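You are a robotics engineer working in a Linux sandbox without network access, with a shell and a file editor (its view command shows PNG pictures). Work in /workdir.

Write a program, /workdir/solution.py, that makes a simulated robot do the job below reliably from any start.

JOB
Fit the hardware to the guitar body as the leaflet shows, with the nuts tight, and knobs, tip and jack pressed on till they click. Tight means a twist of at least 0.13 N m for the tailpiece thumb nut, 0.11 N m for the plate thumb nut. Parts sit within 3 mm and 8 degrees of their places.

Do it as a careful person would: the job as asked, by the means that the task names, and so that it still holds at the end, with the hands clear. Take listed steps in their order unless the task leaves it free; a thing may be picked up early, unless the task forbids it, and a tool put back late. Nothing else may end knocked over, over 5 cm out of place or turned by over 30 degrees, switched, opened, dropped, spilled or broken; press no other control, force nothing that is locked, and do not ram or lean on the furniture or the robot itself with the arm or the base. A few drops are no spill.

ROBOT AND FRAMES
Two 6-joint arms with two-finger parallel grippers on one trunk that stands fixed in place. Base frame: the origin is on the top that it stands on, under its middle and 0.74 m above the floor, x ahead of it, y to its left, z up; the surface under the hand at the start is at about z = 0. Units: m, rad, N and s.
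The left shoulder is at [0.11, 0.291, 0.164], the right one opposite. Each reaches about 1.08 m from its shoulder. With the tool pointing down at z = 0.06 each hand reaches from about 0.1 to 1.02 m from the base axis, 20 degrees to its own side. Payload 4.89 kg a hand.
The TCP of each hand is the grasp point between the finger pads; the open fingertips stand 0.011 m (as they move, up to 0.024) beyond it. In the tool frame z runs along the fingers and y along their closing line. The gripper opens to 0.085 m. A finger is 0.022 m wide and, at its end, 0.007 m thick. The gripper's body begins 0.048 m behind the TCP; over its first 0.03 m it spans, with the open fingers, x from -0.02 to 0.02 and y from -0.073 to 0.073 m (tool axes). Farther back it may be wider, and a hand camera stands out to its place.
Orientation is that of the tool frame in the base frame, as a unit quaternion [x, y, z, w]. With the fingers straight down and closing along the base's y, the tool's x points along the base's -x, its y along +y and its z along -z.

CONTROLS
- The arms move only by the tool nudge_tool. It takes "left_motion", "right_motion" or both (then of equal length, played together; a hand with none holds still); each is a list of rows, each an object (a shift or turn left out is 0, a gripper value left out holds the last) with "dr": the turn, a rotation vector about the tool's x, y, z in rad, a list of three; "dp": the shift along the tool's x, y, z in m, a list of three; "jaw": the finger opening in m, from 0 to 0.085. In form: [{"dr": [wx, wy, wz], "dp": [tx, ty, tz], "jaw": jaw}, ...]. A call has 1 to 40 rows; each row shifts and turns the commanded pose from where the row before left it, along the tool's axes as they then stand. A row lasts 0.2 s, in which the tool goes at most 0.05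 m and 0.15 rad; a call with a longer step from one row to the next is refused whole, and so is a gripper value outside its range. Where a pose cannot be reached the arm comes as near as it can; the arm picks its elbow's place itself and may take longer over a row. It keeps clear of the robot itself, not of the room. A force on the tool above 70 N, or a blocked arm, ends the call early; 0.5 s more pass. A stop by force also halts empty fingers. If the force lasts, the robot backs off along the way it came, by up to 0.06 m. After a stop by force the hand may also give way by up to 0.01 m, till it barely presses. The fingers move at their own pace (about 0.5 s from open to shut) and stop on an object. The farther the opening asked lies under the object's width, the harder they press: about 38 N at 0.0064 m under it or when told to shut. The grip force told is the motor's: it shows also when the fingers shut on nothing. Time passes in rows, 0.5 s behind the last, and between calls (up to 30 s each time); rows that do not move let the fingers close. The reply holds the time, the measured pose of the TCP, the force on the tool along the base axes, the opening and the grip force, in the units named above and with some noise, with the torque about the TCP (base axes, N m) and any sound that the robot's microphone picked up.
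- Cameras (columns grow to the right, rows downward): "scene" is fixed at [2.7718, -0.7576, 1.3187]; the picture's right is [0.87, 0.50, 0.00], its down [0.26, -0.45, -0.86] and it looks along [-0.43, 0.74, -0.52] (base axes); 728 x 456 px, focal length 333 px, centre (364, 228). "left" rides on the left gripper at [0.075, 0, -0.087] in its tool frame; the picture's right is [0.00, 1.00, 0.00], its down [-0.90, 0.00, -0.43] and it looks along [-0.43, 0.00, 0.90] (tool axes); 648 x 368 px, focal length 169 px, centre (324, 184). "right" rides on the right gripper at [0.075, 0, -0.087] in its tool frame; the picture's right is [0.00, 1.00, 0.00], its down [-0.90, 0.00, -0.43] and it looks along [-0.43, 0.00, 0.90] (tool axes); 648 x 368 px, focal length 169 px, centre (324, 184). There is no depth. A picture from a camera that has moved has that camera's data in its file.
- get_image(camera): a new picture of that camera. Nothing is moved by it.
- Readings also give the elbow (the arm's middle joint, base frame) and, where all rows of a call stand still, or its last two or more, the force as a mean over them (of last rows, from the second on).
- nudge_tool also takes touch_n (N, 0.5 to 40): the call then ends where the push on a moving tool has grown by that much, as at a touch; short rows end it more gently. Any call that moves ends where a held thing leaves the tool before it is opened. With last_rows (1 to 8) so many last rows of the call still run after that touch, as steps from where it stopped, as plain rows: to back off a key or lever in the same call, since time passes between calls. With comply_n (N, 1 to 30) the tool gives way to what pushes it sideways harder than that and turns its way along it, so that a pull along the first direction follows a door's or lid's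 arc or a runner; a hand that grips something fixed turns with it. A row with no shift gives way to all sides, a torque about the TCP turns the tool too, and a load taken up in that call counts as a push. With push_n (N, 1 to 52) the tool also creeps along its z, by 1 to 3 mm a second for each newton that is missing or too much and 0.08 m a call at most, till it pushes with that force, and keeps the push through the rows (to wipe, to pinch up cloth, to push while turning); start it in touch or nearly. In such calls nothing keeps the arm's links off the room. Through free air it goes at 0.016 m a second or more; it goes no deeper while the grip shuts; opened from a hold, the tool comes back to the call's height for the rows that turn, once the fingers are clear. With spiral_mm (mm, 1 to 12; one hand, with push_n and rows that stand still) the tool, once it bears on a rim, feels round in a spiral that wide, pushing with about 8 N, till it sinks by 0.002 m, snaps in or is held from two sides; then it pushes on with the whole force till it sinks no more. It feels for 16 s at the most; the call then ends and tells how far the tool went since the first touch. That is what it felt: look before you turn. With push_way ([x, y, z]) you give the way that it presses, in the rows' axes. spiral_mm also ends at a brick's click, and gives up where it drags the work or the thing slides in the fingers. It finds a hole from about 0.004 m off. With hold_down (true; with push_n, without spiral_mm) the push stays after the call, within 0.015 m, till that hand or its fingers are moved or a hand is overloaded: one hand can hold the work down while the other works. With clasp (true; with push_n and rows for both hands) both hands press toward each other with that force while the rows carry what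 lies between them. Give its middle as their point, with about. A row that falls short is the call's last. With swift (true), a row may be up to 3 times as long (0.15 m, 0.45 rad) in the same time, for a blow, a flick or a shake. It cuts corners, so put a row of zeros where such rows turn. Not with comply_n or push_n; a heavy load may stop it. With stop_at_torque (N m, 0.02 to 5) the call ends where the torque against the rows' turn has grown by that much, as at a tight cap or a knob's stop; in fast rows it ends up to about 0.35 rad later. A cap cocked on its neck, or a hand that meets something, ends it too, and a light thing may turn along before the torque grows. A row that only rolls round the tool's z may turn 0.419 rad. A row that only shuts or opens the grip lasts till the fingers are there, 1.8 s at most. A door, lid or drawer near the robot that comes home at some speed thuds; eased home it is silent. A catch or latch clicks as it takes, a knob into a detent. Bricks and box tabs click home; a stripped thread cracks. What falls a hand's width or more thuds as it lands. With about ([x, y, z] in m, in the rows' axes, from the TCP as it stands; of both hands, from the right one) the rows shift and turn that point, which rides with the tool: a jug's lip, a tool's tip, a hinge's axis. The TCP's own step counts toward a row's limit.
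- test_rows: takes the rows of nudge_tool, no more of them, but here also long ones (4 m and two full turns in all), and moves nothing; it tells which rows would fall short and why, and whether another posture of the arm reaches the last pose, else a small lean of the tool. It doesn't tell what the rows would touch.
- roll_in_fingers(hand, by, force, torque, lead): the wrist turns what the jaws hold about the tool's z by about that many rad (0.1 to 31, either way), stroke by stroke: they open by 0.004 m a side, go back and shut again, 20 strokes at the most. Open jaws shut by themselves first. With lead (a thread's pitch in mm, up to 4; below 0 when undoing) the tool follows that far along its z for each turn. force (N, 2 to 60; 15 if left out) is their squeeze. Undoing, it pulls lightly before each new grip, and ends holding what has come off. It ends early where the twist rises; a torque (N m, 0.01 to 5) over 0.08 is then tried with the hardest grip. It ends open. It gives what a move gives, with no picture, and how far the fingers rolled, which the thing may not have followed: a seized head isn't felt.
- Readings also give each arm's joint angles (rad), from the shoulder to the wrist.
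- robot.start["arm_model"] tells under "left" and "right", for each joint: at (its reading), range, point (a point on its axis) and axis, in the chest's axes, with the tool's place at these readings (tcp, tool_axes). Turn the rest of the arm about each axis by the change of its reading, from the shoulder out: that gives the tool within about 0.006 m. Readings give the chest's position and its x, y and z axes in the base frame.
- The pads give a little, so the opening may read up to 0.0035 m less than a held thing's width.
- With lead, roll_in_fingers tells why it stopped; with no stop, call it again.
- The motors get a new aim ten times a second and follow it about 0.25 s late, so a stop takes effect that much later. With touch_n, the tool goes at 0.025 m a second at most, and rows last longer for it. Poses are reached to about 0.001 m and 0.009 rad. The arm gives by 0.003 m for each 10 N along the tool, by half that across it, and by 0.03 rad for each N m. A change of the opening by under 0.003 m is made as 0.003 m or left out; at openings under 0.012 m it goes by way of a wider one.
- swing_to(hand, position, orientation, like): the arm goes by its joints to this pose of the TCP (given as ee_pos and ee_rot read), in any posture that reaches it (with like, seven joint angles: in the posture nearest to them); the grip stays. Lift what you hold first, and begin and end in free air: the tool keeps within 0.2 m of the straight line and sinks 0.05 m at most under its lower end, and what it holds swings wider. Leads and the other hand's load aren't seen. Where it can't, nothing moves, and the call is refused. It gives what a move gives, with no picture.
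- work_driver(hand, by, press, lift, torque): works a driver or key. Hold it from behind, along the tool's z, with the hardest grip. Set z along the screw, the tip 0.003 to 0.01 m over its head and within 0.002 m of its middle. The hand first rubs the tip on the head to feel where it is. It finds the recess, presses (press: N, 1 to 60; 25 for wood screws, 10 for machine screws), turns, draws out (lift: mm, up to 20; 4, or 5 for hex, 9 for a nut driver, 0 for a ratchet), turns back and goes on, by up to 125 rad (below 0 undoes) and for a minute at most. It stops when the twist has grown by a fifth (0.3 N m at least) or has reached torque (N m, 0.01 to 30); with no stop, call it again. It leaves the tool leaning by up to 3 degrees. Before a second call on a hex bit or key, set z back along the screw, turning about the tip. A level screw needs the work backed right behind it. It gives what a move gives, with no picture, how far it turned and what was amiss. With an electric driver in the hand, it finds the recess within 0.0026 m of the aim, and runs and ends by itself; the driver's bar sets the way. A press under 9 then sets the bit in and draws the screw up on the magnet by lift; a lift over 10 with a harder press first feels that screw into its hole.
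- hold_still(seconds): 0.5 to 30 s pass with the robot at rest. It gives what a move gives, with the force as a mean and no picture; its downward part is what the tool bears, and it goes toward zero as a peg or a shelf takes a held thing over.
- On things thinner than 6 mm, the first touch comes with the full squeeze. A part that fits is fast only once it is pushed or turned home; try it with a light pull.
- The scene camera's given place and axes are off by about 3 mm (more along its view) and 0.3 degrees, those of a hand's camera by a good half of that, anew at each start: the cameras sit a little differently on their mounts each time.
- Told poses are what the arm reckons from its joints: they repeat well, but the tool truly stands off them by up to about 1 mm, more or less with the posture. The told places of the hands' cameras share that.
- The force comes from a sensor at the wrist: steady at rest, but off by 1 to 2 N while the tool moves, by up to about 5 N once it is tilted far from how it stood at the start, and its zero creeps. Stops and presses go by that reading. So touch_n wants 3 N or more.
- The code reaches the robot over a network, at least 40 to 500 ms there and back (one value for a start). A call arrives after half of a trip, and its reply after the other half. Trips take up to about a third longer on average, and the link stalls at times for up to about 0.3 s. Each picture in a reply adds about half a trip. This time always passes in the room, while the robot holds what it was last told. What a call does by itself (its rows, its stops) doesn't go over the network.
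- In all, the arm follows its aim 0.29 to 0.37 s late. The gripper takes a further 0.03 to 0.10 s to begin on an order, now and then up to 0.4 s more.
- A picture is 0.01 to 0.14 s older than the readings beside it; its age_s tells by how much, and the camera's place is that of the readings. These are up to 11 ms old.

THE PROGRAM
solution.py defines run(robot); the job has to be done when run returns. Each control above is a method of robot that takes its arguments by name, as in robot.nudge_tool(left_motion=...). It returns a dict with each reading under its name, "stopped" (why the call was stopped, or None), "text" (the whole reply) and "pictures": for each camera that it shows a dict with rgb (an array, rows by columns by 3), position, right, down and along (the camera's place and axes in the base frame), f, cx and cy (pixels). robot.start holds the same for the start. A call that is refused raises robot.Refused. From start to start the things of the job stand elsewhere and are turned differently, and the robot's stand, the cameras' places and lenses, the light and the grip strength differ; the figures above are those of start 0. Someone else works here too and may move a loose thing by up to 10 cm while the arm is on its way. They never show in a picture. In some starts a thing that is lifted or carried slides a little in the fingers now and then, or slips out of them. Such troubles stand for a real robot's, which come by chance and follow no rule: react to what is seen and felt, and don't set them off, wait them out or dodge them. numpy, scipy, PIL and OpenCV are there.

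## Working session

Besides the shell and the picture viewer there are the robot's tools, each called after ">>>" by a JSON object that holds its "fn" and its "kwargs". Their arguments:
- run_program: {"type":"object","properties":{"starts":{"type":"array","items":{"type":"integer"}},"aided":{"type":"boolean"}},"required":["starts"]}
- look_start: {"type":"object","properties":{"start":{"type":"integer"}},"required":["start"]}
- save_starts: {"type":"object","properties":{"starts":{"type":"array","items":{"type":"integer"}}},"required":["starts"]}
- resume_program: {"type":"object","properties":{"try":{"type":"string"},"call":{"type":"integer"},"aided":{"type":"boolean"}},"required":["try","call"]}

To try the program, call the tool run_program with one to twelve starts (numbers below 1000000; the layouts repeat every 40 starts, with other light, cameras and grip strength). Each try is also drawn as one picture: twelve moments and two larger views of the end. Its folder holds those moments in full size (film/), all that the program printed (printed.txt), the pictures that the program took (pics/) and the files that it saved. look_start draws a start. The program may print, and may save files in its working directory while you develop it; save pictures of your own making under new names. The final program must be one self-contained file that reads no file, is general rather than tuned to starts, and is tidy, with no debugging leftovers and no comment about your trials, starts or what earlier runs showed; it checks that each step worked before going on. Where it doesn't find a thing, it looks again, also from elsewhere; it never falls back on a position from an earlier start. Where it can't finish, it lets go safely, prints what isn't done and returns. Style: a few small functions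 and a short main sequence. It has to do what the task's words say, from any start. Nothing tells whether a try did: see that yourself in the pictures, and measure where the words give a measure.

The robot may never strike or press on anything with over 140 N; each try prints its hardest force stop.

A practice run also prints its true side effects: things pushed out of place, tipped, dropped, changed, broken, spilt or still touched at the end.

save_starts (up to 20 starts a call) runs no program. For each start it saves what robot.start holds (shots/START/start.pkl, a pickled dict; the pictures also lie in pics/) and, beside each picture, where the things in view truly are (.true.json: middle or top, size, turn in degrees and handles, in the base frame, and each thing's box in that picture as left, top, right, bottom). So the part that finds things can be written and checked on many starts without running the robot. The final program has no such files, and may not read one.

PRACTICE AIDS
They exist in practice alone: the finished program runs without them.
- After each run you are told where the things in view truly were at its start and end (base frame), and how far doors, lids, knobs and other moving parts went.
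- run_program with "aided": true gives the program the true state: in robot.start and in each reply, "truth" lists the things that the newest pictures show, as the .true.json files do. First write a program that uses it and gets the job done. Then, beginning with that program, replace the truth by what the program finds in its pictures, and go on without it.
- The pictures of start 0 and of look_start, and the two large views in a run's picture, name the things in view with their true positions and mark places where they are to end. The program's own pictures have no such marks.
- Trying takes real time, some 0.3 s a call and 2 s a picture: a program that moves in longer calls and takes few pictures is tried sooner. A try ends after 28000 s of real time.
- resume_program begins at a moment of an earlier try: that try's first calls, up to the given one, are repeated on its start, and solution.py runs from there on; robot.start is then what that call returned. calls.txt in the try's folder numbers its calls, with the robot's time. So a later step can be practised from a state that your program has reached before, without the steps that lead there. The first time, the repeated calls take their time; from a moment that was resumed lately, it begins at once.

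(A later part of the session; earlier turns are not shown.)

```bash
cd /workdir; cat src/c_body.py src/d_parts.py
```

```text
# ---------------------------------------------------------------- the guitar body and the leaflet

# Body frame: on the top face in the middle of the bridge pickup's cavity, x towards the tail.
BODY_TOP = 0.0435
BODY_RIM = np.array([
    (-191.8, -32.7), (-201.6, -48.0), (-230.0, -82.7), (-251.4, -107.9), (-250.9, -120.6), (-238.7, -130.7),
    (-217.5, -134.1), (-169.5, -129.4), (-128.3, -122.0), (-104.7, -121.9), (-75.0, -124.9), (-17.5, -141.1),
    (16.5, -152.7), (50.8, -164.1), (77.9, -166.0), (110.8, -162.3), (144.5, -149.5), (167.3, -129.9),
    (176.8, -118.2), (185.6, -105.8), (194.4, -86.7), (200.4, -63.2), (202.3, -42.2), (202.5, -12.2),
    (202.8, 20.8), (196.5, 83.3), (171.9, 127.8), (137.4, 156.2), (111.5, 163.6), (69.6, 164.5), (43.3, 158.5),
    (1.6, 141.8), (-20.7, 126.6), (-43.3, 119.3), (-64.3, 119.2), (-82.0, 122.1), (-107.6, 130.8),
    (-137.0, 126.8), (-149.8, 114.3), (-153.2, 90.6), (-154.7, 72.6), (-155.5, 57.7), (-158.5, 36.7)]) * MM
NECK_POCKET = mm((-153, 27.9, 0), (-124.3, 27.9, 0), (-124.3, -27.9, 0), (-178, -27.9, 0))
CAVITIES = {'cream pickup': rounded(36.1, 87, 0.1, x=-86), 'black pickup': rounded(36.1, 87, 0.1),
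            'control plate': rounded(115.5, 24.5, 0.1, x=76.1, y=96.9), 'barrel jack': rounded(13.6, 13.6, 6.8, x=151.1, y=-75.2)}
CAVITY_FLOOR = BODY_TOP - 0.0156
POSTS = [(46, -37, 21), (46, 37, 21), (96, -41, 25), (96, 41, 25), (0, 97, 11), (152, 97, 11)]
SHAFTS = [(u, 97, 18) for u in (28, 56, 88, 120)]


def body_outline(fitted):
    """The edges of the blue top face that the fitted parts leave bare."""
    lengths = np.cumsum([0, *np.linalg.norm(np.diff(BODY_RIM, axis=0), axis=1)])
    curve = CubicSpline(lengths, np.column_stack([BODY_RIM, np.zeros(len(BODY_RIM))]))
    stations = np.arange(0, lengths[-1], 10 * MM)
    return sum((-around(corners, 6 * MM) for name, corners in CAVITIES.items() if name not in [seat.part.name for seat in fitted]),
               Outline(curve(stations), unit(curve(stations, 1))) + along(NECK_POCKET, 7 * MM))


def body_relief(fitted):
    """The height of the body with the fitted parts, for each square millimetre of its frame."""
    shapes = [(BODY_RIM, BODY_TOP)] + [(corners, CAVITY_FLOOR) for corners in (NECK_POCKET, *CAVITIES.values())]
    solids = [seat.home @ piece for seat in fitted for piece in seat.part.pieces]
    solids += [rounded(6, 6, 3, z, u, v) for u, v, z in POSTS + SHAFTS * any(seat.part is PLATE for seat in fitted)]
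    shapes += sorted(((cv2.convexHull(np.float32(solid[:, :2]))[:, 0], BODY_TOP + solid[:, 2].max()) for solid in solids),
                     key=lambda shape: shape[1])
    relief = np.zeros((600, 600))
    for corners, height in shapes:
        cv2.fillPoly(relief, [np.int32(np.round(corners[:, 1::-1] / MM + 300))], height)
    return relief


SLIDE = (0.02, 0.02, 0, 0, 0, 0.1)      # the play of a thing that lies flat at a known height


def spot_body(view, outline):
    """The body's pose from a picture that shows most of it, or None."""
    cell, margin = 4 * MM, 70
    places = grid([0.58, 0.25, BODY_TOP], 0.2 + margin * cell, 0.3 + margin * cell, cell)
    field = edge_field(view.plan(cv2.GaussianBlur(blueness(view), (0, 0), 1.5), places), 4)
    best, pose = -np.inf, None
    for yaw in np.radians(np.arange(0, 360, 3)):
        turned = outline.moved(level(np.zeros(3), yaw))
        scores = np.tensordot(outward(turned).conj(), stamp(field, turned.points, cell, margin), 1).real
        if scores.max() > best:
            best, pose = scores.max(), level(places[margin:-margin, margin:-margin].reshape(-1, 3)[scores.argmax()], yaw)
    pose, share, _ = match([view], blueness, lambda eye: outline, pose, SLIDE, (5, 3, 2), 10)
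    return pose if share > 0.5 else None


def white_balance(view):
    """The gains that make the bench top, the greyest thing in a view from high up, mid grey."""
    samples = view.plan(view.rgb, grid([0.55, view.camera.p[1], 0], 0.22, 0.5, 0.01)).reshape(-1, 3) + 1
    samples = samples[np.isfinite(samples[:, 0])]
    grey = np.ones(3)
    for _ in range(3):
        tint = np.log(samples / grey).std(axis=1)
        grey = np.median(samples[tint <= np.percentile(tint, 35)], axis=0)
    return 128 / grey


# Leaflet frame: on the bench under the middle of the top edge, x towards the reader.
LEAFLET_LEAN, LEAFLET_HALF, LEAFLET_LENGTH = np.radians(29.5), 0.213, 0.303
LEAFLET_FACE = Pose([0, 0, 0.264], rot((np.pi / 2 - LEAFLET_LEAN) * Y))     # x down the sheet, z out of it
LEAFLET_PROP = Pose([0.036, 0, 0.2], rot(np.radians(112) * Y))


def spot_leaflet(view):
    """The leaflet's pose, or None: a bright top edge over a dark title, on a sheet full of print."""
    light = brightness(view)
    ink = np.minimum(cv2.morphologyEx(light, cv2.MORPH_BLACKHAT, np.ones((9, 9))) / 30, 1)
    glint = np.minimum(cv2.morphologyEx(light, cv2.MORPH_TOPHAT, np.ones((5, 5))) / 15, 1)
    ink, glint = cv2.GaussianBlur(ink, (0, 0), 1.5), cv2.GaussianBlur(glint, (0, 0), 0.8)
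    across, title = np.linspace(-0.2, 0.2, 21), np.linspace(-0.195, 0.158, 21)
    cues = [(glint, 0, across, 1), (ink, 0, across, -1), (ink, -0.01, across, -1), (ink, 0.016, title, 1),
            (ink, 0.026, title, 1), (ink, 0.02, [-0.195, -0.185, 0.148, 0.158], 0.5),
            (ink, 0.02, [-0.212, -0.209, 0.172, 0.18, 0.19, 0.2], -0.7),
            (glint, 0, [-0.208, -0.2, 0.2, 0.208], 0.3), (glint, 0, [-0.23, -0.222, 0.222, 0.23], -0.3)]

    def score(places, yaw):
        total = 0
        for image, down, sideways, weight in cues:
            points = level(np.zeros(3), yaw) @ LEAFLET_FACE @ np.array([[down, y, 0] for y in sideways])
            total += weight * np.nan_to_num(view.plan(image, places.reshape(-1, 1, 3) + points)).mean(axis=(1, 2))
        return total

    pose = level([0.22, 0.17, 0])
    for places, yaws in ((grid(0, 0.15, 0.33, 4 * MM)[:, ::2], np.arange(-24, 25, 1.5)),
                         (grid(0, 0.012, 0.08, 1.5 * MM)[:, ::2], np.arange(-2.5, 2.6, 0.5))):
        places, yaws = places + pose.p, pose.yaw + np.radians(yaws)
        scores = np.array([score(places, yaw) for yaw in yaws])
        turn, place = np.unravel_index(scores.argmax(), scores.shape)
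        pose = level(places.reshape(-1, 3)[place], yaws[turn])
    return pose if scores.max() > 0.9 else None


def gap_to_leaflet(balls, leaflet):
    """The least gap between some balls and the sheet or the prop behind it."""
    centres, radii = balls
    gaps = []
    for face, length, half in ((LEAFLET_FACE, LEAFLET_LENGTH, LEAFLET_HALF), (LEAFLET_PROP, 0.215, 0.115)):
        local = (leaflet @ face).inv() @ centres
        gaps.append(np.linalg.norm(local - np.clip(local, [0, -half, -4 * MM], [length, half, 0]), axis=1) - radii)
    return np.min(gaps)


# ---------------------------------------------------------------- the parts

BOARD_TOP = 0.009


def slab(length, width, radius, low, high, x=0, y=0):
    return np.vstack([rounded(length, width, radius, z, x, y) for z in (low, high)])


def drum(diameter, low, high, bevel=0):
    return np.vstack([slab(diameter, diameter, diameter / 2, low, high - bevel),
                      rounded(diameter - 2 * bevel, diameter - 2 * bevel, diameter / 2 - bevel, high)])


class Part:
    """A kind of part. Its frame lies in its middle, with x along it and z up as it is fitted.

    pieces are convex; depth is how far the fingers reach down its sides; colour and spread are in the units of
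    View.colours; marks are places (x, z) on its top or bottom that differ from the rest of it by about tint, and so
    tell which way round it lies, unless it is reversible; gains tell what brightness, redness and yellowness count
    for in its edges.
    """

    def __init__(self, name, pieces, depth, colour, spread, marks, tint=(-0.3, 0, 0), gains=(100, 170, 170), reversible=False):
        self.name, self.pieces, self.depth, self.reversible = name, pieces, depth * MM, reversible
        self.colour, self.spread, self.tint, self.gains = np.float32([colour, spread, tint, gains])
        self.marks = np.insert(mm(*marks), 1, 0, axis=1)
        self.corners = np.vstack(pieces)
        self.size, self.top = np.ptp(self.corners, axis=0), self.corners[:, 2].max()
        self.round = self.size[0] < 0.03
        self.cell = max(self.size[0] / 40, 1.25 * MM)

    def under(self, turn):
        """How far its lowest point lies under its middle."""
        return -(self.corners @ turn[2]).min()

    def foot(self, pose):
        return pose.p[2] - self.under(pose.R)

    def standing(self, pose, floor):
        """A pose set upright on a floor."""
        return level([*pose.p[:2], floor + self.under(np.eye(3))], pose.yaw)

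    def rests(self):
        """The ways in which it can lie, each with the turns about the vertical that look different."""
        yaws = np.arange(0, np.pi, 3.6 * self.cell / self.size.max())
        if self.round:
            lying = [(rot(lean * Y), [*yaws, *yaws + np.pi]) for lean in [np.pi / 2] + [1.31] * (self is JACK)]
            rests = [(np.eye(3), [0]), *lying, (rot(np.pi * X), [0])]
        else:
            rests = [(rot(lean * X), yaws) for lean in (0, np.pi / 2, np.pi)]
        return rests[:-1] if self.reversible else rests

    def rolls(self, turn):
        return self.round and abs(turn[2, 2]) < 0.7

    def edges(self, turn, eye=None):
        """The edges that show best: the rim of the face that is up, but the silhouette of a round part that lies."""
        if eye is None or not self.rolls(turn):
            eye = 0.25 * np.round(turn[2])
        return silhouette(self.pieces, eye, 1.3 * self.cell)

    def face(self, turn):
        """Points on the side that is up, as it is turned. Only there its own colour shows: steep sides mirror the ground."""
        if self.rolls(turn):
            points = np.vstack([piece * [1, 1, 0.5] + piece[:, 2].mean() / 2 * Z for piece in self.pieces])
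            return points[unit(points * [1, 1, 0]) @ turn[2] > 0.8] @ turn.T
        rim = self.edges(turn).moved(Pose(R=turn))
        return rim.points - 2.5 * MM * np.cross(rim.ways, Z)

    def likeness(self, seen):
        return np.float32(np.nan_to_num(1 / (1 + (((seen - self.colour) / self.spread) ** 4).sum(axis=-1))))


PICKUP, POLES = [slab(86, 35, 5, -14, 14)], [(x, 14) for x in np.linspace(-23, 23, 6)]
FRAME = ([np.vstack([rounded(101, 7, 1, 4, y=21.5 * s), rounded(101, 5, 1, -4, y=22.5 * s)]) for s in (-1, 1)]
         + [np.vstack([rounded(7, 50, 1, 4, x=47 * s), rounded(5, 50, 1, -4, x=48 * s)]) for s in (-1, 1)])
STEEL = (-0.25, 0.05, 0.06), (0.9, 0.16, 0.22)
CREAM_PICKUP = Part('cream pickup', PICKUP, 10, (0.3, 0.06, 0.11), (0.5, 0.12, 0.13), POLES, (-0.15, 0, 0))
BLACK_PICKUP = Part('black pickup', PICKUP, 10, (-1.0, 0, 0), (0.9, 0.15, 0.15), POLES, (0.15, 0, 0))
RING = Part('pickup ring', FRAME, 6.5, (0.45, 0.02, -0.01), (0.5, 0.1, 0.1), [(-25, 4), (0, 4), (25, 4)], reversible=True)
COLLAR = Part('bridge collar', [drum(15, -4, 4, 0.7)], 6.5, (-0.2, 0.23, 0.7), (0.9, 0.14, 0.35), [(0, 4)], reversible=True)
TAILPIECE = Part('tailpiece', [slab(106, 18, 5, -6.5, 6.5)], 11, (-1.15, -0.02, -0.02), (0.85, 0.15, 0.15), [(-41, 6.5), (41, 6.5)],
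                 reversible=True)
BRIDGE = Part('guitar bridge', [slab(92, 14, 3, -7, 4), slab(60, 7, 0.5, 4, 7)], 12, (-0.35, 0.08, 0.3), (0.9, 0.17, 0.45),
              [(x, 5.5) for x in np.linspace(-25, 25, 6)], (0, 0, 0.3))
TAIL_NUT = Part('tailpiece thumb nut', [drum(18.6, -5.5, 5.5, 1.3)], 7, *STEEL, [(0, 5.5)], reversible=True)
JACK = Part('barrel jack', [drum(20.7, 2, 10.5, 0.6), drum(13, -10, 2)], 8, *STEEL, [(0, 10.5)])
PLATE = Part('control plate', [slab(174, 34, 11, -4, -1.3), slab(112, 22, 8, -15, -4)], 5.7, (0.3, 0.03, 0), (0.5, 0.1, 0.12),
             [(23, 0.1), (-9, 0.1)])
PLATE_NUT = Part('plate thumb nut', [drum(16, -5, 5, 1.3)], 6.5, (-1.4, 0.02, -0.02), (0.85, 0.2, 0.2), [(0, 5)], reversible=True)
TIP = Part('switch tip', [drum(11.5, -8.2, 8.2, 2.5)], 12, (-0.7, 1.05, -0.02), (0.8, 0.5, 0.22), [(0, -8.2)])
KNOB = Part('guitar knob', [drum(20, -8.5, 8.5, 2.4)], 12, (-0.3, 0.46, 0.9), (0.7, 0.2, 0.45), [(0, -8.5)], gains=(130, 60, 60))


def mosaic(part, views, places):
    """The edges and the part's colour at some places, summed over the views, and their weight: steep views count most."""
    edges, like, total = 0, 0, 0
    for view in views:
        plan = view.plan(view.colours, places)
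        weight = np.float32(unit(view.camera.p - places)[..., 2] ** 6 * np.isfinite(plan[..., 0]))
        edges, like, total = edges + weight * edge_field(plan * part.gains, 3), like + weight * part.likeness(plan), total + weight
    return edges, like, total


def rate(outline, face, yaw, edges, like, cell, margin):
    """For each cell, how well edges run along each of the four sides of an outline, and how right the face's colour is."""
    facing = sides(outline, yaw)
    weights = np.complex64(facing / np.maximum(facing.sum(axis=1, keepdims=True), 1) * outward(outline).conj() ** 2)
    return np.vstack([np.tensordot(weights, stamp(edges, outline.points, cell, margin), 1).real,
                      stamp(like, face[::2], cell, margin).mean(axis=0, keepdims=True)])


def spot(part, views, centre, half, floors):
    """Scores and rough poses of what looks like the part round a centre, the best first.

    In a small field each view is held against the outline that it would show, in a wide one all against that from above.
    """
    groups = [([view], view.camera.p) for view in views] if max(half) < 0.05 else [(views, None)]
    cell, margin = part.cell, int(0.65 * np.linalg.norm(part.size) / part.cell)
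    found = []
    for (rest, yaws), floor in product(part.rests(), floors):
        middle = np.array([*centre[:2], floor + part.under(rest)])
        rim = (part.edges(rest).points @ rest[2]).mean() * Z
        places = grid(middle + rim, *np.add(half, margin * cell), cell)
        layers = [mosaic(part, group, places) for group, _ in groups]
        total, scores = 0.05 + sum(layer[2] for layer in layers), []
        for yaw in yaws:
            turn, rates = rot(yaw * Z) @ rest, 0
            face = part.face(turn) - rim
            for (edges, like, _), (_, eye) in zip(layers, groups):
                eye = 0.25 * Z if eye is None else eye - middle
                outline = part.edges(turn, eye @ turn).moved(Pose(-rim, turn)).cast(eye - rim)
                rates = rates + rate(outline, cast(face, eye - rim), yaw, edges / total, like / total, cell, margin)
            scores.append(np.prod(np.maximum(rates[:4], 0.03), axis=0) ** 0.25 * rates[4])
        best, turn = np.max(scores, axis=0), np.argmax(scores, axis=0)
        found += [(best[i, j], Pose(places[i + margin, j + margin] - rim, rot(yaws[turn[i, j]] * Z) @ rest))
                  for i, j in np.argwhere((best > 0.1) & (best == cv2.dilate(best, np.ones((11, 11)))))]
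    return sorted(found, key=lambda entry: -entry[0])


def fit(part, views, pose, tilted=False):
    """Refines a rough pose, on the level or tilted. Returns a score, made of edges, colour and marks, and the pose."""
    turns = np.multiply([0.1 if part.round else 3 * part.size[1], 0.1, 0.1 * (not part.round)], tilted or np.round(abs(pose.R[2])))
    fitted, share, _ = match(views, lambda view: view.colours * part.gains, lambda eye: part.edges(pose.R, eye), pose,
                             (0.003, 0.003, 0.002 * tilted, *turns), (3, 2, 2, 1.5) if part.round else (4, 3, 3, 2, 2, 1.5), 6)
    face, like, marked = fitted @ (part.face(pose.R) @ pose.R), [], []
    slant, hidden = (-0.3, 0.2) if part is BRIDGE else (0.3, 0.5)     # its saddles stand out, and show from the side too
    for view in views:
        colours = view.plan(view.colours, face)
        like += [*part.likeness(colours[np.isfinite(colours[:, 0])])]
        if unit(fitted.inv() @ view.camera.p)[2] * np.sign(part.marks[0, 2]) > slant:
            marked += [*(view.plan(view.colours, fitted @ part.marks) - np.nanmedian(colours, axis=0)) @ part.tint]
    marked = np.maximum(np.nanmean(marked) / (part.tint @ part.tint), 0) if np.isfinite(marked).any() else hidden
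    fitted.why = share, np.mean(like), marked
    return np.nan_to_num(share ** 2 * np.mean(like) * (0.5 + marked / (1 + marked))), fitted


def recognise(part, views, centre, floors):
    """Scores and poses that a part may have near a centre, in views from close by; the best first."""
    found = spot(part, views, centre, [0.02 if part.round else 0.03] * 2, floors)
    rough = [pose for up in (1, 0, -1) for pose in [pose for _, pose in found if round(pose.R[2, 2]) == up][:4]]
    rough += [part.standing(pose, part.foot(pose)) for pose in rough if pose.R[2, 2] < -0.7]
    rough += [Pose(pose.p, rot(np.pi * Z) @ pose.R) for pose in rough if part is PLATE or round(pose.R[2, 2]) == 0]
    results = [fit(part, views, pose) for pose in rough]
    rough = [pose for pose in rough if not part.round or part.rolls(pose.R)]
    for _, pose in [] if part.round else sorted(results, key=lambda result: -result[0])[:3]:
        rough += [Pose(pose.p, rot(lean * pose.R[:, 0]) @ pose.R) for lean in (-0.5, -0.25, 0.25, 0.5)]
        rough += [Pose(pose.p, rot(lean * np.cross(Z, pose.R[:, 0])) @ pose.R) for lean in (-0.45, -0.22, 0.22, 0.45)]
    for score, pose in (fit(part, views, pose, tilted=True) for pose in rough):
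        afloat = part.foot(pose) - np.clip(part.foot(pose), min(floors), max(floors) + 0.005)
        results.append(((0.9 if abs(pose.R[2, :2 if part is RING else 1]).max() > 0.07 else 0.72) * score / (1 + (afloat / 0.005) ** 2), pose))
    return sorted(results, key=lambda result: -result[0])
```

```bash
cd /workdir; cat src/e_bench.py src/f_find.py
```

```text
# ---------------------------------------------------------------- the bench

TRAVEL_Z = 0.12
REST = {'left': pointing_down([0.47, 0.44, 0.62]), 'right': pointing_down([0.45, -0.7, 0.4], -0.5)}
TAIL_STAGE, NECK_STAGE = level(mm(172, 5, 0)), level(mm(-75, 88, 0))      # bare spots on the body to lay a part on
ASIDE = level([0.19, 0.02, 0])      # where the leaflet leaves the left arm free
LEAFLET_GRIP = LEAFLET_FACE @ Pose([0.015, -0.11, -0.002], np.column_stack([-Y, -Z, X]))


def above(point, z, yaw=0.0):
    """The tool pose that puts the camera over a point."""
    return pointing_down([*point[:2], z], yaw) @ Pose(-CAMERA[0] * X)


def can_reach(arm, pose, leaflet):
    balls = arm.balls(pose)
    return balls is not None and gap_to_leaflet(balls, leaflet) > 0.008


class Bench:
    """The two arms, and what is known about the things on the bench."""

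    def __init__(self, robot):
        self.left, self.right = Arm(robot, 'left'), Arm(robot, 'right')
        self.body = self.leaflet = self.leaflet_home = None
        self.surveys, self.emptied, self.misses = {}, [], []
        self.note([])

    def note(self, fitted):
        self.fitted, self.outline, self.relief = fitted, body_outline(fitted), body_relief(fitted)

    def ground(self, points):
        """The height of the body and its fitted parts under some points; 0 beside it."""
        cells = np.clip(np.round((self.body.inv() @ points) / MM).astype(int) + 300, 0, 599)
        return self.relief[cells[..., 0], cells[..., 1]]

    def floors(self, point):
        """The heights at which a part may lie near a point."""
        heights, counts = np.unique(self.ground(grid(point, 0.03, 0.03, 3 * MM)), return_counts=True)
        floors = heights[counts > 12]
        return np.append(floors, BOARD_TOP) if floors[0] == 0 else floors

    def travel(self, arm, goal, jaw=None):
        """Up, across and down to a pose, once the other arm is out of the way."""
        if goal is not REST[arm.side]:
            self.rest(self.right if arm is self.left else self.left)
        way = [goal]
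        if np.linalg.norm((goal.p - arm.pose.p)[:2]) > 0.01 or np.linalg.norm(goal.R - arm.pose.R) > 0.15:
            way = [pose.at_height(TRAVEL_Z) for pose in (arm.pose, goal) if pose.p[2] < TRAVEL_Z - 0.01] + way
        arm.go(*way, jaw=jaw)

    def rest(self, arm):
        if np.linalg.norm(arm.pose.p - REST[arm.side].p) > 0.02:
            self.travel(arm, REST[arm.side])

    def view(self, arm, pose):
        self.travel(arm, pose, jaw=None if arm.holding else OPEN)
        return arm.look()

    def choose(self, arm, options):
        """The first list of poses that the arm can take, with the leaflet slid out of its way."""
        places = [ASIDE] if arm is self.left else [self.leaflet, ASIDE + 0.1 * Y, ASIDE + 0.25 * Y]
        for place in places:
            if not arm.holding and any(all(can_reach(arm, pose, place) for pose in poses) for poses in options):
                self.slide_leaflet(place)
            for poses in options:
                if all(can_reach(arm, pose, self.leaflet) for pose in poses):
                    return poses
        raise Trouble(f'a place is out of reach of the {arm.side} arm')

    def find_leaflet(self):
        """Looks till the leaflet is seen from straight ahead."""
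        y = self.leaflet.p[1] if self.leaflet else 0.22
        for other_y in (0.35, 0.1, 0.28, 0.16, 0.05):
            y = max(y, 0.06)
            seen = spot_leaflet(self.view(self.left, Pose([0.42, y, 0.4], rot(0.45 * Y) @ DOWN)))
            if seen and abs(seen.p[1] - y) < 0.08:
                self.leaflet, self.leaflet_home = seen, self.leaflet_home or seen
                return
            y = seen.p[1] if seen else other_y
        raise Trouble('the leaflet was not found')

    def slide_leaflet(self, goal):
        arm, back = self.left, Pose(-0.07 * Z)
        for _ in range(6):
            if np.linalg.norm(self.leaflet.p - goal.p) < 0.02 and abs(self.leaflet.yaw - goal.yaw) < 0.1:
                return
            self.find_leaflet()
            grip, put = self.leaflet @ LEAFLET_GRIP, goal @ LEAFLET_GRIP
            arm.go(pointing_down(grip.p + [0.08, 0, 0.13], np.pi / 2), grip @ back, jaw=0.06)
            arm.go(grip, step=0.02)
            arm.jaw(0)
            if arm.opening > 1.5 * MM:
                put = put + (arm.pose.p - grip.p)
                arm.follow([arm.pose + 5 * MM * Z, put + 5 * MM * Z, put + 2 * MM * Z], step=0.016)
                self.leaflet = (arm.pose @ LEAFLET_GRIP.inv()).at_height(0)
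            arm.jaw(0.06)
            arm.go(arm.pose @ back, pointing_down(arm.pose.p + [0.08, 0, 0.13], np.pi / 2))
            self.find_leaflet()
        raise Trouble('the leaflet could not be slid')

    def find_body(self):
        for x, y in ((0.6, 0.24), (0.55, 0.36), (0.55, 0.12)):
            view = self.view(self.left, pointing_down([x, y, 0.36]))
            seen = spot_body(view, self.outline)
            if seen:
                self.body = seen
                return view
        raise Trouble('the guitar body was not found')

    def match_body(self, view):
        return match([view], blueness, lambda eye: self.outline, self.body, SLIDE, (5, 3, 2, 2), 12)[:2]

    def track_body(self):
        """Measures the body's pose anew: it gives a little under a push, and someone may move it."""
        for _ in range(3):
            poses = [[above(self.body @ mm(40, 20, 0), BODY_TOP + z, self.body.yaw - np.pi / 2)] for z in (0.09, 0.13)]
            pose, share = self.match_body(self.view(self.left, *self.choose(self.left, poses)))
            if share > 0.6:
                self.body = pose
                return
            self.find_body()
        raise Trouble('the guitar body could not be measured')

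    def feel(self, point, yaw, forces=()):
        """Touches down on a point with shut fingers, and presses with each of the forces till a snap is heard.
        Returns how much higher it lay than was thought."""
        arm = self.left
        goal, = self.choose(arm, [[pointing_down(point + finger_tips(0) * Z, a)] for a in sorted(wrap(yaw + np.array([0, np.pi])), key=abs)])
        self.travel(arm, goal + 0.025 * Z, jaw=0)
        arm.touch(goal, 4 * MM)
        for force in forces:
            if not arm.fastened:
                arm.push(force, 8)
        height = arm.pose.p[2] - goal.p[2]
        arm.rise()
        return height

    def calibrate(self):
        """Works out the left arm's zero of height from a touch, and its camera's seat from views of the body."""
        arm = self.left
        for _ in range(3):
            arm.balance *= white_balance(self.find_body())
            off = self.feel(self.body @ TAIL_STAGE.p, 0)
            arm.zero += off * (abs(off) < 3.5 * MM)
            views = [self.view(arm, pointing_down(self.body @ mm(u, v, z), self.body.yaw + np.radians(turn)))
                     for u, v, z, turn in ((30, 10, 100, -90), (30, 30, 60, -180), (30, 40, 100, -45),
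                                           (0, 30, 60, 0), (30, 60, 60, 50), (30, 20, 50, -90))]
            if abs(off) < 3.5 * MM and self.seat_camera(arm, views):
                return
        raise Trouble('the camera could not be calibrated')

    def seat_camera(self, arm, views):
        body, share, mount = match(views, blueness, lambda eye: self.outline, self.body, SLIDE, (7, 4, 2, 2), 12,
                                   (0.002, 0.002, 0.003, 0.004, 0.004, 0.004))
        if share > 0.75:
            self.body, arm.mount = body, arm.mount @ mount
        return share > 0.75

    def prepare(self):
        for arm in (self.right, self.left):
            arm.go(arm.pose.at_height(0.42), jaw=OPEN)
            arm.elbow_up()
            arm.go(REST[arm.side])
        self.find_leaflet()
        self.slide_leaflet(ASIDE)
        self.calibrate()
        arm = self.right
        arm.balance = white_balance(self.view(arm, pointing_down([0.6, self.body.p[1] - 0.2, 0.36])))
        self.seat_camera(arm, [self.view(arm, pointing_down(self.body @ mm(-130, v, z), yaw))
                               for v, z, yaw in ((0, 130, 0), (30, 90, -1), (30, 90, 1.5))])
        self.track_body()


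# ---------------------------------------------------------------- finding a part

LOOK_Z = {'left': 0.09, 'right': 0.13}
SURVEY_Z = {'left': 0.16, 'right': 0.2}


def near(point, others, distance=0.014):
    return sum(np.linalg.norm((point - other)[:2]) < distance for other in others)


def arm_for(bench, point):
    left = point[1] > bench.body.p[1] - 0.2 and can_reach(bench.left, pointing_down([point[0] + 0.01, point[1], 0.04]), ASIDE)
    return bench.left if left or point[1] > bench.body.p[1] + 0.1 else bench.right


def look_height(bench, arm, point):
    return max(LOOK_Z[arm.side], 0.125 * (bench.floors(point).max() > BOARD_TOP))


def is_loose(bench, part, pose):
    """Whether a part could lie at a pose: not within the body, a fitted part or the leaflet, nor in the air."""
    face = pose.p + part.face(pose.R)
    ground, (ahead, aside, _) = bench.ground(face), bench.leaflet.inv() @ pose.p
    return (np.median(face[:, 2] - ground) > 3.5 * MM and part.foot(pose) < ground.max() + 0.022
            and ahead > (0.148 if abs(aside) < LEAFLET_HALF else 0.05))


def survey(bench, centre, xs, ys):
    """Views from above, on a grid round a centre."""
    arm, views = arm_for(bench, centre), []
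    z = SURVEY_Z[arm.side] + BODY_TOP * (min(bench.floors(centre)) > 0 and arm is bench.left)
    for x, y in [(x, y) for row, y in enumerate(ys) for x in xs[::(-1) ** row]]:
        with suppress(Trouble):
            views.append(bench.view(arm, *bench.choose(arm, [[above(centre + [x, y, 0], z, yaw)] for yaw in (0, 1.5, -1.5)])))
    return views


def sightings(bench, part, views, centre, half, emptied=()):
    """Rough poses of what looks like the part in an area, the likeliest first."""
    floors = [0, BOARD_TOP] + [CAVITY_FLOOR, BODY_TOP, BODY_TOP + 0.012] * int(abs(centre[1] - bench.body.p[1]) < 0.33)
    known, poses = list(emptied), []
    for _, pose in spot(part, views, centre, half, floors)[:200] if views else []:
        if not near(pose.p, known) and is_loose(bench, part, pose):
            known.append(pose.p)
            poses.append(pose)
    return poses[:10 if part is JACK else 5]


def round_about(bench, part, last):
    """Rough poses at and round the place where a part was last."""
    yield last
    bench.track_body()
    yield from sightings(bench, part, survey(bench, last.p, (-0.05, 0.05), (-0.06, 0.06)), last.p, (0.14, 0.16))


def candidates(bench, part, last):
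    """Groups of rough poses at which to look for a part: where it was last, where its kind is laid out, everywhere."""
    home, away = (-0.38, 0.35) if part in (CREAM_PICKUP, BLACK_PICKUP, RING, TAILPIECE, BRIDGE) else (0.35, -0.38)
    if last:
        yield round_about(bench, part, last)
    if home in bench.surveys:
        yield sightings(bench, part, *bench.surveys[home], (0.29, 0.21), bench.emptied)
    for side in (home, 0, 1.5 * home, away):
        if side != home:
            bench.track_body()
        centre = np.array([0.56, bench.body.p[1] + side, 0])
        bench.surveys[side] = survey(bench, centre, (-0.18, -0.02, 0.14), (-0.075, 0.075)), centre
        yield sightings(bench, part, *bench.surveys[side], (0.29, 0.21))


def view_pair(bench, arm, point, yaw, shift):
    """Two views from either side of a point, with the pictures' long side along yaw if the arm can reach that."""
    yaws = [a for turn in (2, 1, 3, 0) for a in sorted(wrap(yaw + turn * np.pi / 4 + np.array([0, np.pi])), key=abs)]
    options = [[above(point, look_height(bench, arm, point), a) @ Pose(0.01 * X + side * shift) for side in (1, -1)] for a in yaws]
    return [bench.view(arm, pose) for pose in bench.choose(arm, options)]


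def best_loose(bench, part, views, rough):
    """The best score and pose of a loose part near a rough pose; it counts for less in a cavity, or where grasps keep failing."""
    floors = bench.floors(rough.p)
    own = min(part.foot(rough), floors.max() + 0.015)
    floors = np.append(floors, own) if abs(floors - own).min() > 3 * MM else floors
    for score, pose in recognise(part, views, rough.p, floors):
        if is_loose(bench, part, pose):
            sunk = bench.ground(pose.p) > 0 and pose.p[2] < BODY_TOP
            missed = near(pose.p, [grip.p for grip in bench.misses], part.size[0] / 2 + 0.01) > 4
            return score / (1 + 0.4 * sunk + missed), pose
    return 0, None


def inspect(bench, part, rough):
    """Looks closely at a place. Returns the score and pose of the part that lies there."""
    arm, score, pose = arm_for(bench, rough.p), 0, None
    with suppress(Trouble):
        views = view_pair(bench, arm, rough.p, np.pi / 2 if part.round else rough.yaw, mm(25, 50, 0))
        score, pose = best_loose(bench, part, views, rough)
        if score > 0.12 and part.rolls(pose.R):
            views += view_pair(bench, arm, pose.p, np.arctan2(pose.R[1, 2], pose.R[0, 2]), mm(0, 110, 0))
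            score, pose = best_loose(bench, part, views, pose)
    return score, pose


def find(bench, part, last):
    """The pose of a loose part of this kind, or None. A doubtful sighting is taken only if there is no better."""
    best = 0.16, None
    for group in candidates(bench, part, last):
        for rough in group:
            best = max(best, inspect(bench, part, rough), key=lambda result: result[0])
            if best[0] > 0.42:
                break
        if best[0] > 0.22:
            break
    return best[1]


def floor_under(bench, part, pose):
    return min(bench.floors(pose.p), key=lambda z: abs(pose.p[2] - part.under(np.eye(3)) - z))


def measure(bench, part, pose):
    """The exact pose of a part that stands on the level, and the view from straight above that gave it."""
    pose = part.standing(pose, floor_under(bench, part, pose))
    yaws = [0, 1, -1] if part.round else sorted(wrap(pose.yaw + np.array([1, -1]) * np.pi / 2), key=abs)
    options = [[above(pose.p, look_height(bench, bench.left, pose.p), yaw)] for yaw in yaws]
    view = bench.view(bench.left, *bench.choose(bench.left, options))
    score, pose = fit(part, [view], pose)
    if score < 0.17:
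        raise Trouble(f'the {part.name} is no longer where it was seen')
    return pose, view


def clear_yaws(part, pose, view):
    """Directions in which to take a round part, those with the barest ground for the fingers first."""
    yaws = np.radians(np.arange(-90, 90, 15))
    finger = grid([0, part.size[1] / 2 + 0.013, 0], 0.013, 0.008, 0.002).reshape(-1, 3)
    ground = np.array([view.plan(view.colours, level(pose.p, yaw) @ np.vstack([finger, -finger])) for yaw in yaws])
    odd = np.linalg.norm((ground - np.nanmedian(ground, axis=(0, 1))) * [1, 2, 2], axis=2)
    return yaws[np.argsort(np.nan_to_num(np.clip(odd - 0.4, 0, 0.5)).mean(axis=1) + 0.003 * abs(yaws))]
```

```bash
cd /workdir; cat src/g_hold.py src/h_fit.py
```

```text
# ---------------------------------------------------------------- handling a part

class Grip(Pose):
    """A tool pose at which the fingers reach down by depth from a point of a frame, on either side of a width."""

    def __init__(self, frame, top, depth, width, lean=0.0):
        pose = frame @ Pose(top - depth * Z, rot(-lean * Y) @ DOWN) @ Pose(-finger_tips(width) * Z)
        super().__init__(pose.p, pose.R)
        self.depth, self.width = depth, width


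def plain_grip(part, frame):
    return Grip(frame, part.top * Z, part.depth, part.size[1])


def footing(part, pose):
    """Frames that lie square with a part, with z up and x along it."""
    if not part.round:
        turn, yaws = max((pose.R @ rot(quarter * np.pi / 2 * X) for quarter in range(4)), key=lambda R: R[2, 2]), (0, 180)
    elif not part.rolls(pose.R):
        turn, yaws = np.eye(3), (0, 30, -30, 60, -60, 90)
    else:
        across = unit(np.cross(Z, pose.R[:, 2]))
        turn, yaws = np.column_stack([pose.R[:, 2], across, np.cross(pose.R[:, 2], across)]), (0, 180, 90, -90)
    return [Pose(pose.p, turn @ rot(np.radians(yaw) * Z)) for yaw in yaws]


def blocked(bench, grip, gap):
    """How deep fingers that come down with this gap on either side would sink into the body or its fitted parts."""
    section = mm((1, 0), (4, 0), (7, 0)).tolist() + (mm((5, 0), (8.5, 0), (16, 25), (28, 43)) + [gap, 0]).tolist()
    points = grip @ [[x, side * (grip.width / 2 + out), finger_tips(grip.width) - up]
                     for x in np.linspace(-0.012, 0.012, 7) for side in (-1, 1) for out, up in section]
    return max(0, (bench.ground(points) - points[:, 2]).max())


def hindrance(bench, grip):
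    """0 for a free grip; more if it is blocked, or has failed before."""
    missed = near(grip.p, [miss.p for miss in bench.misses if abs(miss.R[:, 1] @ grip.R[:, 1]) > 0.9], 5 * MM)
    return 2 * missed + min(int(2 * blocked(bench, grip, 2.5 * MM) / (grip.depth - 2.5 * MM)), 5)


def relaying(bench, arm, part, pose):
    """Pairs of tool poses that take a part and lay it on a stage, those that turn it towards upright first.

    A round part is taken with the hand leaning a little and put down with the hand almost level. A long one is taken
    by its upper edge and put down on its lower edge, past the point at which it topples.
    """
    at_tail = arm is bench.left and not near(pose.p, [bench.body @ TAIL_STAGE.p], 0.04)
    turning, plain = [], []
    for frame in footing(part, pose):
        held = frame.inv() @ pose
        corners, up = held @ part.corners, held.R[:, 2]
        high, (length, width, height) = corners.max(axis=0), np.ptp(corners, axis=0)
        top = high - [length / 2, width / 2, 0]

        def laid(grip, stage, turn):
            return [grip, bench.body @ stage @ Pose(-(corners @ turn[2]).min() * Z, turn) @ frame.inv() @ grip]

        spans = [(0, width)] + [(side * 0.0215, 0.007) for side in (-1, 1) if part is RING and up[2] > 0.7]
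        for x, (y, span) in product((0, -0.35 * length, 0.35 * length), spans):
            grip = Grip(frame, top + [x, y, 0], part.depth if up[2] > 0.7 else min(height - 2 * MM, 0.02), span)
            plain.append(laid(grip, TAIL_STAGE if at_tail else NECK_STAGE, rot((at_tail and not part.round) * -np.pi / 2 * Z)))
        if arm is bench.right or up[2] > 0.7:
            continue
        if not part.round:
            turns = [rot(np.radians(55) * Y) @ rot(side * np.pi / 2 * Z) for side in (-1, 1)]
            edge = corners[corners[:, 2] > high[2] - 3 * MM, 1]
            grip = Grip(frame, [0, (edge.min() + edge.max()) / 2, high[2]], (4 if height < 0.02 else 7) * MM, np.ptp(edge))
            turning += [laid(grip, TAIL_STAGE, turn) for turn in turns if turn[2] @ up > -0.7 or part.reversible]
        elif abs(up[1]) < 0.7 and (up[0] < 0.7 or part.reversible):
            grip = Grip(frame, high - [12 * MM, width / 2, 0], height - 4 * MM, width, np.radians(15))
            turning += [laid(grip, TAIL_STAGE, rot(yaw * Z) @ rot(np.pi / 2 * Y)) for yaw in np.radians([-10, -25, -40])]
    options = (sorted(turning, key=lambda poses: abs(arm.wrist_turn(poses[1])) > 1.6)
               + sorted(plain, key=lambda poses: max(abs(arm.wrist_turn(p)) for p in poses) > 2))
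    return sorted(options, key=lambda poses: hindrance(bench, poses[0]))


def close_on(bench, arm, grip):
    """Feels down round a part and closes the fingers on it."""
    gap = min((7 * MM if grip.width > 0.03 else 5 * MM, 2.5 * MM), key=lambda gap: blocked(bench, grip, gap) // MM)
    bench.travel(arm, grip @ Pose(-(0.028 + blocked(bench, grip, gap)) * Z), jaw=grip.width + 2 * gap)
    if arm.touch(grip, 0, way=grip.R[:, 2]) < grip.depth - 2.5 * MM:
        arm.jaw(grip.width - 9 * MM)
    if not arm.holding or not -3.5 * MM < arm.opening - grip.width < 1.8 * MM:
        give_up(bench, arm, grip, 'the fingers did not close on a part')


def give_up(bench, arm, grip, why):
    bench.misses.append(grip)
    release(arm)
    raise Trouble(why)


def pick_up(bench, arm, grip, pose):
    """Lifts a part, unless it is stuck. Returns the tool's pose as it took hold."""
    close_on(bench, arm, grip)
    taken = arm.pose
    arm.follow([arm.aim + 0.016 * Z], step=4 * MM, touch_n=12)
    if arm.stopped and arm.holding:
        arm.go(taken)
    if arm.pose.p[2] < taken.p[2] + 5 * MM or not arm.holding:
        give_up(bench, arm, grip, 'a part did not come up with the fingers')
    bench.emptied.append(pose.p)
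    bench.misses = [miss for miss in bench.misses if not near(miss.p, [pose.p], 0.05)]
    bench.left.fastened = False
    return taken


def release(arm):
    if arm.holding:
        arm.jaw(arm.opening + 0.008)
    arm.rise()


def put_down(bench, arm, goal):
    """Lowers a part till it touches, and lets it go; from a hand that leans sideways it is left to topple."""
    bench.travel(arm, goal + 0.025 * Z)
    arm.touch(goal, 0.05)
    if abs(goal.R[2, 1]) > 0.7:
        arm.go(arm.aim + 1.2 * MM * Z, jaw=arm.opening + 3.5 * MM)
        arm.go(arm.aim + unit(goal.R[:, 2] * [-1, -1, 0]) * 0.03, step=3 * MM, jaw=arm.opening)
    release(arm)


def relay(bench, part, pose):
    """Moves a part to a stage, upright or nearer to upright than it was. Returns where it should lie now."""
    arm = arm_for(bench, pose.p)
    take, put = bench.choose(arm, relaying(bench, arm, part, pose))
    pick_up(bench, arm, take, pose)
    put_down(bench, arm, put)
    pose = put @ take.inv() @ pose
    return pose.at_height(BODY_TOP + part.under(pose.R))


def let_go(bench):
    """Lays down whatever a hand still holds, and returns its place."""
    for arm, stage in ((bench.left, TAIL_STAGE @ level(0 * Z, -np.pi / 2)), (bench.right, NECK_STAGE)):
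        if arm.holding:
            arm.rise()
            if arm is bench.left:
                bench.track_body()
            place = bench.body @ stage
            put_down(bench, arm, pointing_down(place.p + 0.045 * Z, place.yaw))
            return place + 0.01 * Z


# ---------------------------------------------------------------- fitting

def stands_ready(bench, part, pose):
    """Whether the left hand can fit a part from where it is."""
    upright = part.standing(pose, floor_under(bench, part, pose))
    return (arm_for(bench, pose.p) is bench.left and abs(pose.p[2] - upright.p[2]) < 5 * MM
            and pose.R[2, 2] > np.cos(np.radians(7)) and abs(pose.R[2, 0]) < 0.06
            and any(hindrance(bench, plain_grip(part, frame)) == 0 for frame in footing(part, upright)))


def hover(bench, seat, put):
    """Brings the hand over a pose in the body's frame, and sees to it that the body is still where it was."""
    bench.travel(bench.left, (bench.body @ put).at_height(TRAVEL_Z))
    body, share = bench.match_body(bench.left.look())
    if share < 0.5 or np.linalg.norm(body @ put.p - bench.body @ put.p) > 2 * MM:
        bench.track_body()
        bench.travel(bench.left, (bench.body @ put).at_height(TRAVEL_Z))
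    bench.left.settle(bench.body @ put + (seat.rise + 8 * MM) * Z)


def insert(bench, seat, pose):
    """Takes a part that stands upright, lowers it onto its seat and lets it go. Returns where it should lie now."""
    arm, part = bench.left, seat.part
    pose, view = measure(bench, part, pose)
    frames = [level(pose.p, yaw) for yaw in clear_yaws(part, pose, view)] if part.round else footing(part, pose)
    options = [[plain_grip(part, frame), plain_grip(part, bench.body @ seat.landing @ level(0 * Z, turn))] for frame in frames
               for turn in ([frame.yaw - pose.yaw] if part is PLATE else [0, np.pi])]
    options.sort(key=lambda poses: (hindrance(bench, poses[0]), sum(abs(arm.wrist_turn(p)) > 2 for p in poses)))
    take, put = bench.choose(arm, options)
    put = bench.body.inv() @ put @ Pose((take.inv() @ pick_up(bench, arm, take, pose).p) * [1, 0, 1])
    hover(bench, seat, put)
    put = bench.body @ put
    short = arm.touch(put, 3 * MM)
    if MM < short < seat.rise - 1.5 * MM and arm.holding:
        short = arm.touch(put, 3 * MM, force=10)
    allowed = np.clip(seat.rise - 3 * MM, 1.5 * MM, 8 * MM)
    if short > allowed and arm.holding:
        arm.push(10, 3, spiral_mm=3)
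        allowed = 8 * MM if arm.stopped else allowed
    if arm.holding and arm.pose.p[2] - put.p[2] > allowed:
        raise Trouble(f'the {part.name} did not go onto its seat')
    release(arm)
    return bench.body @ seat.landing


def feel_top(bench, seat, forces=()):
    """How far the part on a seat stands above its home, at the worse of its ends, after presses with these forces."""
    bench.track_body()
    home = bench.body @ seat.home
    return max((bench.feel(home @ [x, 0, seat.part.top], home.yaw, forces) for x in {-seat.probe, seat.probe}), key=abs)


def press(bench, seat, proud):
    """Presses a part harder and harder till it clicks."""
    feel_top(bench, seat, (15, 25, 35, 45, 52))


def screw(bench, seat, proud):
    """Runs a nut down its stud till it is tight, and tries it with a twist."""
    arm = bench.left
    if proud < 1.5 * MM:
        return
    close_on(bench, arm, plain_grip(seat.part, level(bench.body @ seat.home.p + proud * Z)))
    lowest = arm.pose.p[2] - proud + MM
    for _ in range(6):
        arm.take(arm.robot.roll_in_fingers(hand='left', by=31, torque=0.2, lead=0.8))
        stopped = arm.stopped
        arm.go(pointing_down([*arm.pose.p[:2], max(arm.pose.p[2], lowest)], twist_and_lean(arm.pose.R @ DOWN)[0]))
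        if stopped:
            arm.jaw(0)
            arm.nudge([{'dr': [0, 0, 0.05]}] * 6, stop_at_torque=0.15)
            arm.fastened = bool(arm.stopped)
            if arm.fastened:
                break
    release(arm)


class Seat:
    """Where a part goes, from measures in mm in the body's frame.

    Its top ends at the height top. It meets the rim of its seat, goes on freely by rise, and is then fastened over the
    way drive. Its height is felt at the distance probe to either side.
    """

    def __init__(self, part, u, v, yaw, top, rise, drive=0, fasten=None, probe=0):
        self.part, self.fasten = part, fasten
        self.rise, self.drive, self.probe = mm(rise, drive, probe)
        self.home = level(mm(u, v, top) - part.top * Z, np.radians(yaw))
        self.landing = self.home + self.drive * Z


SEATS = [Seat(CREAM_PICKUP, -86, 0, 90, 12.4, 15.6),
         Seat(BLACK_PICKUP, 0, 0, 90, 12.4, 15.6),
         *(Seat(RING, u, 0, 90, 8.2, 12.4, probe=56) for u in (0, -86)),
         *(Seat(COLLAR, 46, v, 90, 8.2, 21, probe=15) for v in (-37, 37)),
         Seat(TAILPIECE, 96, 0, 90, 16.2, 22.5),
         Seat(BRIDGE, 46, 0, 90, 22, 13),
         *(Seat(TAIL_NUT, 96, v, 90, 27.5, 3.5, 5.7, screw) for v in (-41, 41)),
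         Seat(JACK, 151.1, -75.2, 90, 9.4, 6.2, 4.9, press),
         Seat(PLATE, 76, 97, 180, 2.7, 11, probe=91.5),
         *(Seat(PLATE_NUT, u, 97, 0, 12.8, 3.4, 4.8, screw) for u in (0, 152)),
         Seat(TIP, 28, 97, 0, 24.6, 5.5, 5.8, press),
         *(Seat(KNOB, u, 97, 0, 22.6, 11, 1.3, press) for u in (56, 88, 120))]


def make_fast(bench, seat):
    """Feels for the part on its seat, and fastens it if it lies there. Returns whether it is home and fast."""
    proud = feel_top(bench, seat)
    if proud > seat.drive + 1.3 * MM:
        proud = feel_top(bench, seat, [12])
    if seat.fasten and not bench.left.fastened and -1.3 * MM < proud < seat.drive + 1.5 * MM:
        seat.fasten(bench, seat, proud)
        proud = feel_top(bench, seat)
    return abs(proud) < 1.3 * MM and (bench.left.fastened or not seat.fasten)


def fit_part(bench, seat):
    """Finds, fits and checks one part, and goes on from where it is if that fails."""
    part, last, troubles = seat.part, None, 0
    bench.misses, bench.left.fastened = [], False
    for _ in range(25):
        try:
            if troubles:
                last = let_go(bench) or last
                bench.track_body()
            if last and near(last.p, [bench.body @ seat.home.p]) and make_fast(bench, seat):
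                return bench.note(bench.fitted + [seat])
            last = find(bench, part, last)
            if not last:
                break
            last = insert(bench, seat, last) if troubles % 4 < 3 and stands_ready(bench, part, last) else relay(bench, part, last)
            troubles = 0
        except Trouble as trouble:
            print(f'Trying again: {trouble}.')
            last, troubles = trouble.place or last, troubles + 1
    raise Trouble(f'the {part.name} could not be found or fitted')


def check_loose_parts(bench):
    """Feels once more for the parts that nothing holds down, and puts them back if they have been disturbed."""
    for seat in SEATS:
        if seat.part in (CREAM_PICKUP, BLACK_PICKUP, RING, BRIDGE) and not make_fast(bench, seat):
            bench.note([other for other in bench.fitted if other is not seat])
            fit_part(bench, seat)


def tidy_up(bench):
    let_go(bench)
    if bench.leaflet:
        bench.slide_leaflet(bench.leaflet_home)
    bench.rest(bench.left)
    bench.rest(bench.right)


def run(robot):
    bench = Bench(robot)
    try:
        bench.prepare()
        for seat in SEATS:
            fit_part(bench, seat)
        check_loose_parts(bench)
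    except Trouble as trouble:
        print(f'Stopped: {trouble}.')
    try:
        tidy_up(bench)
    except Trouble as trouble:
        print(f'Not tidied up: {trouble}.')
    missing = [seat.part.name for seat in SEATS if seat not in bench.fitted]
    print(f'Not fitted: {", ".join(missing)}.' if missing else 'All parts are fitted and checked.')
```

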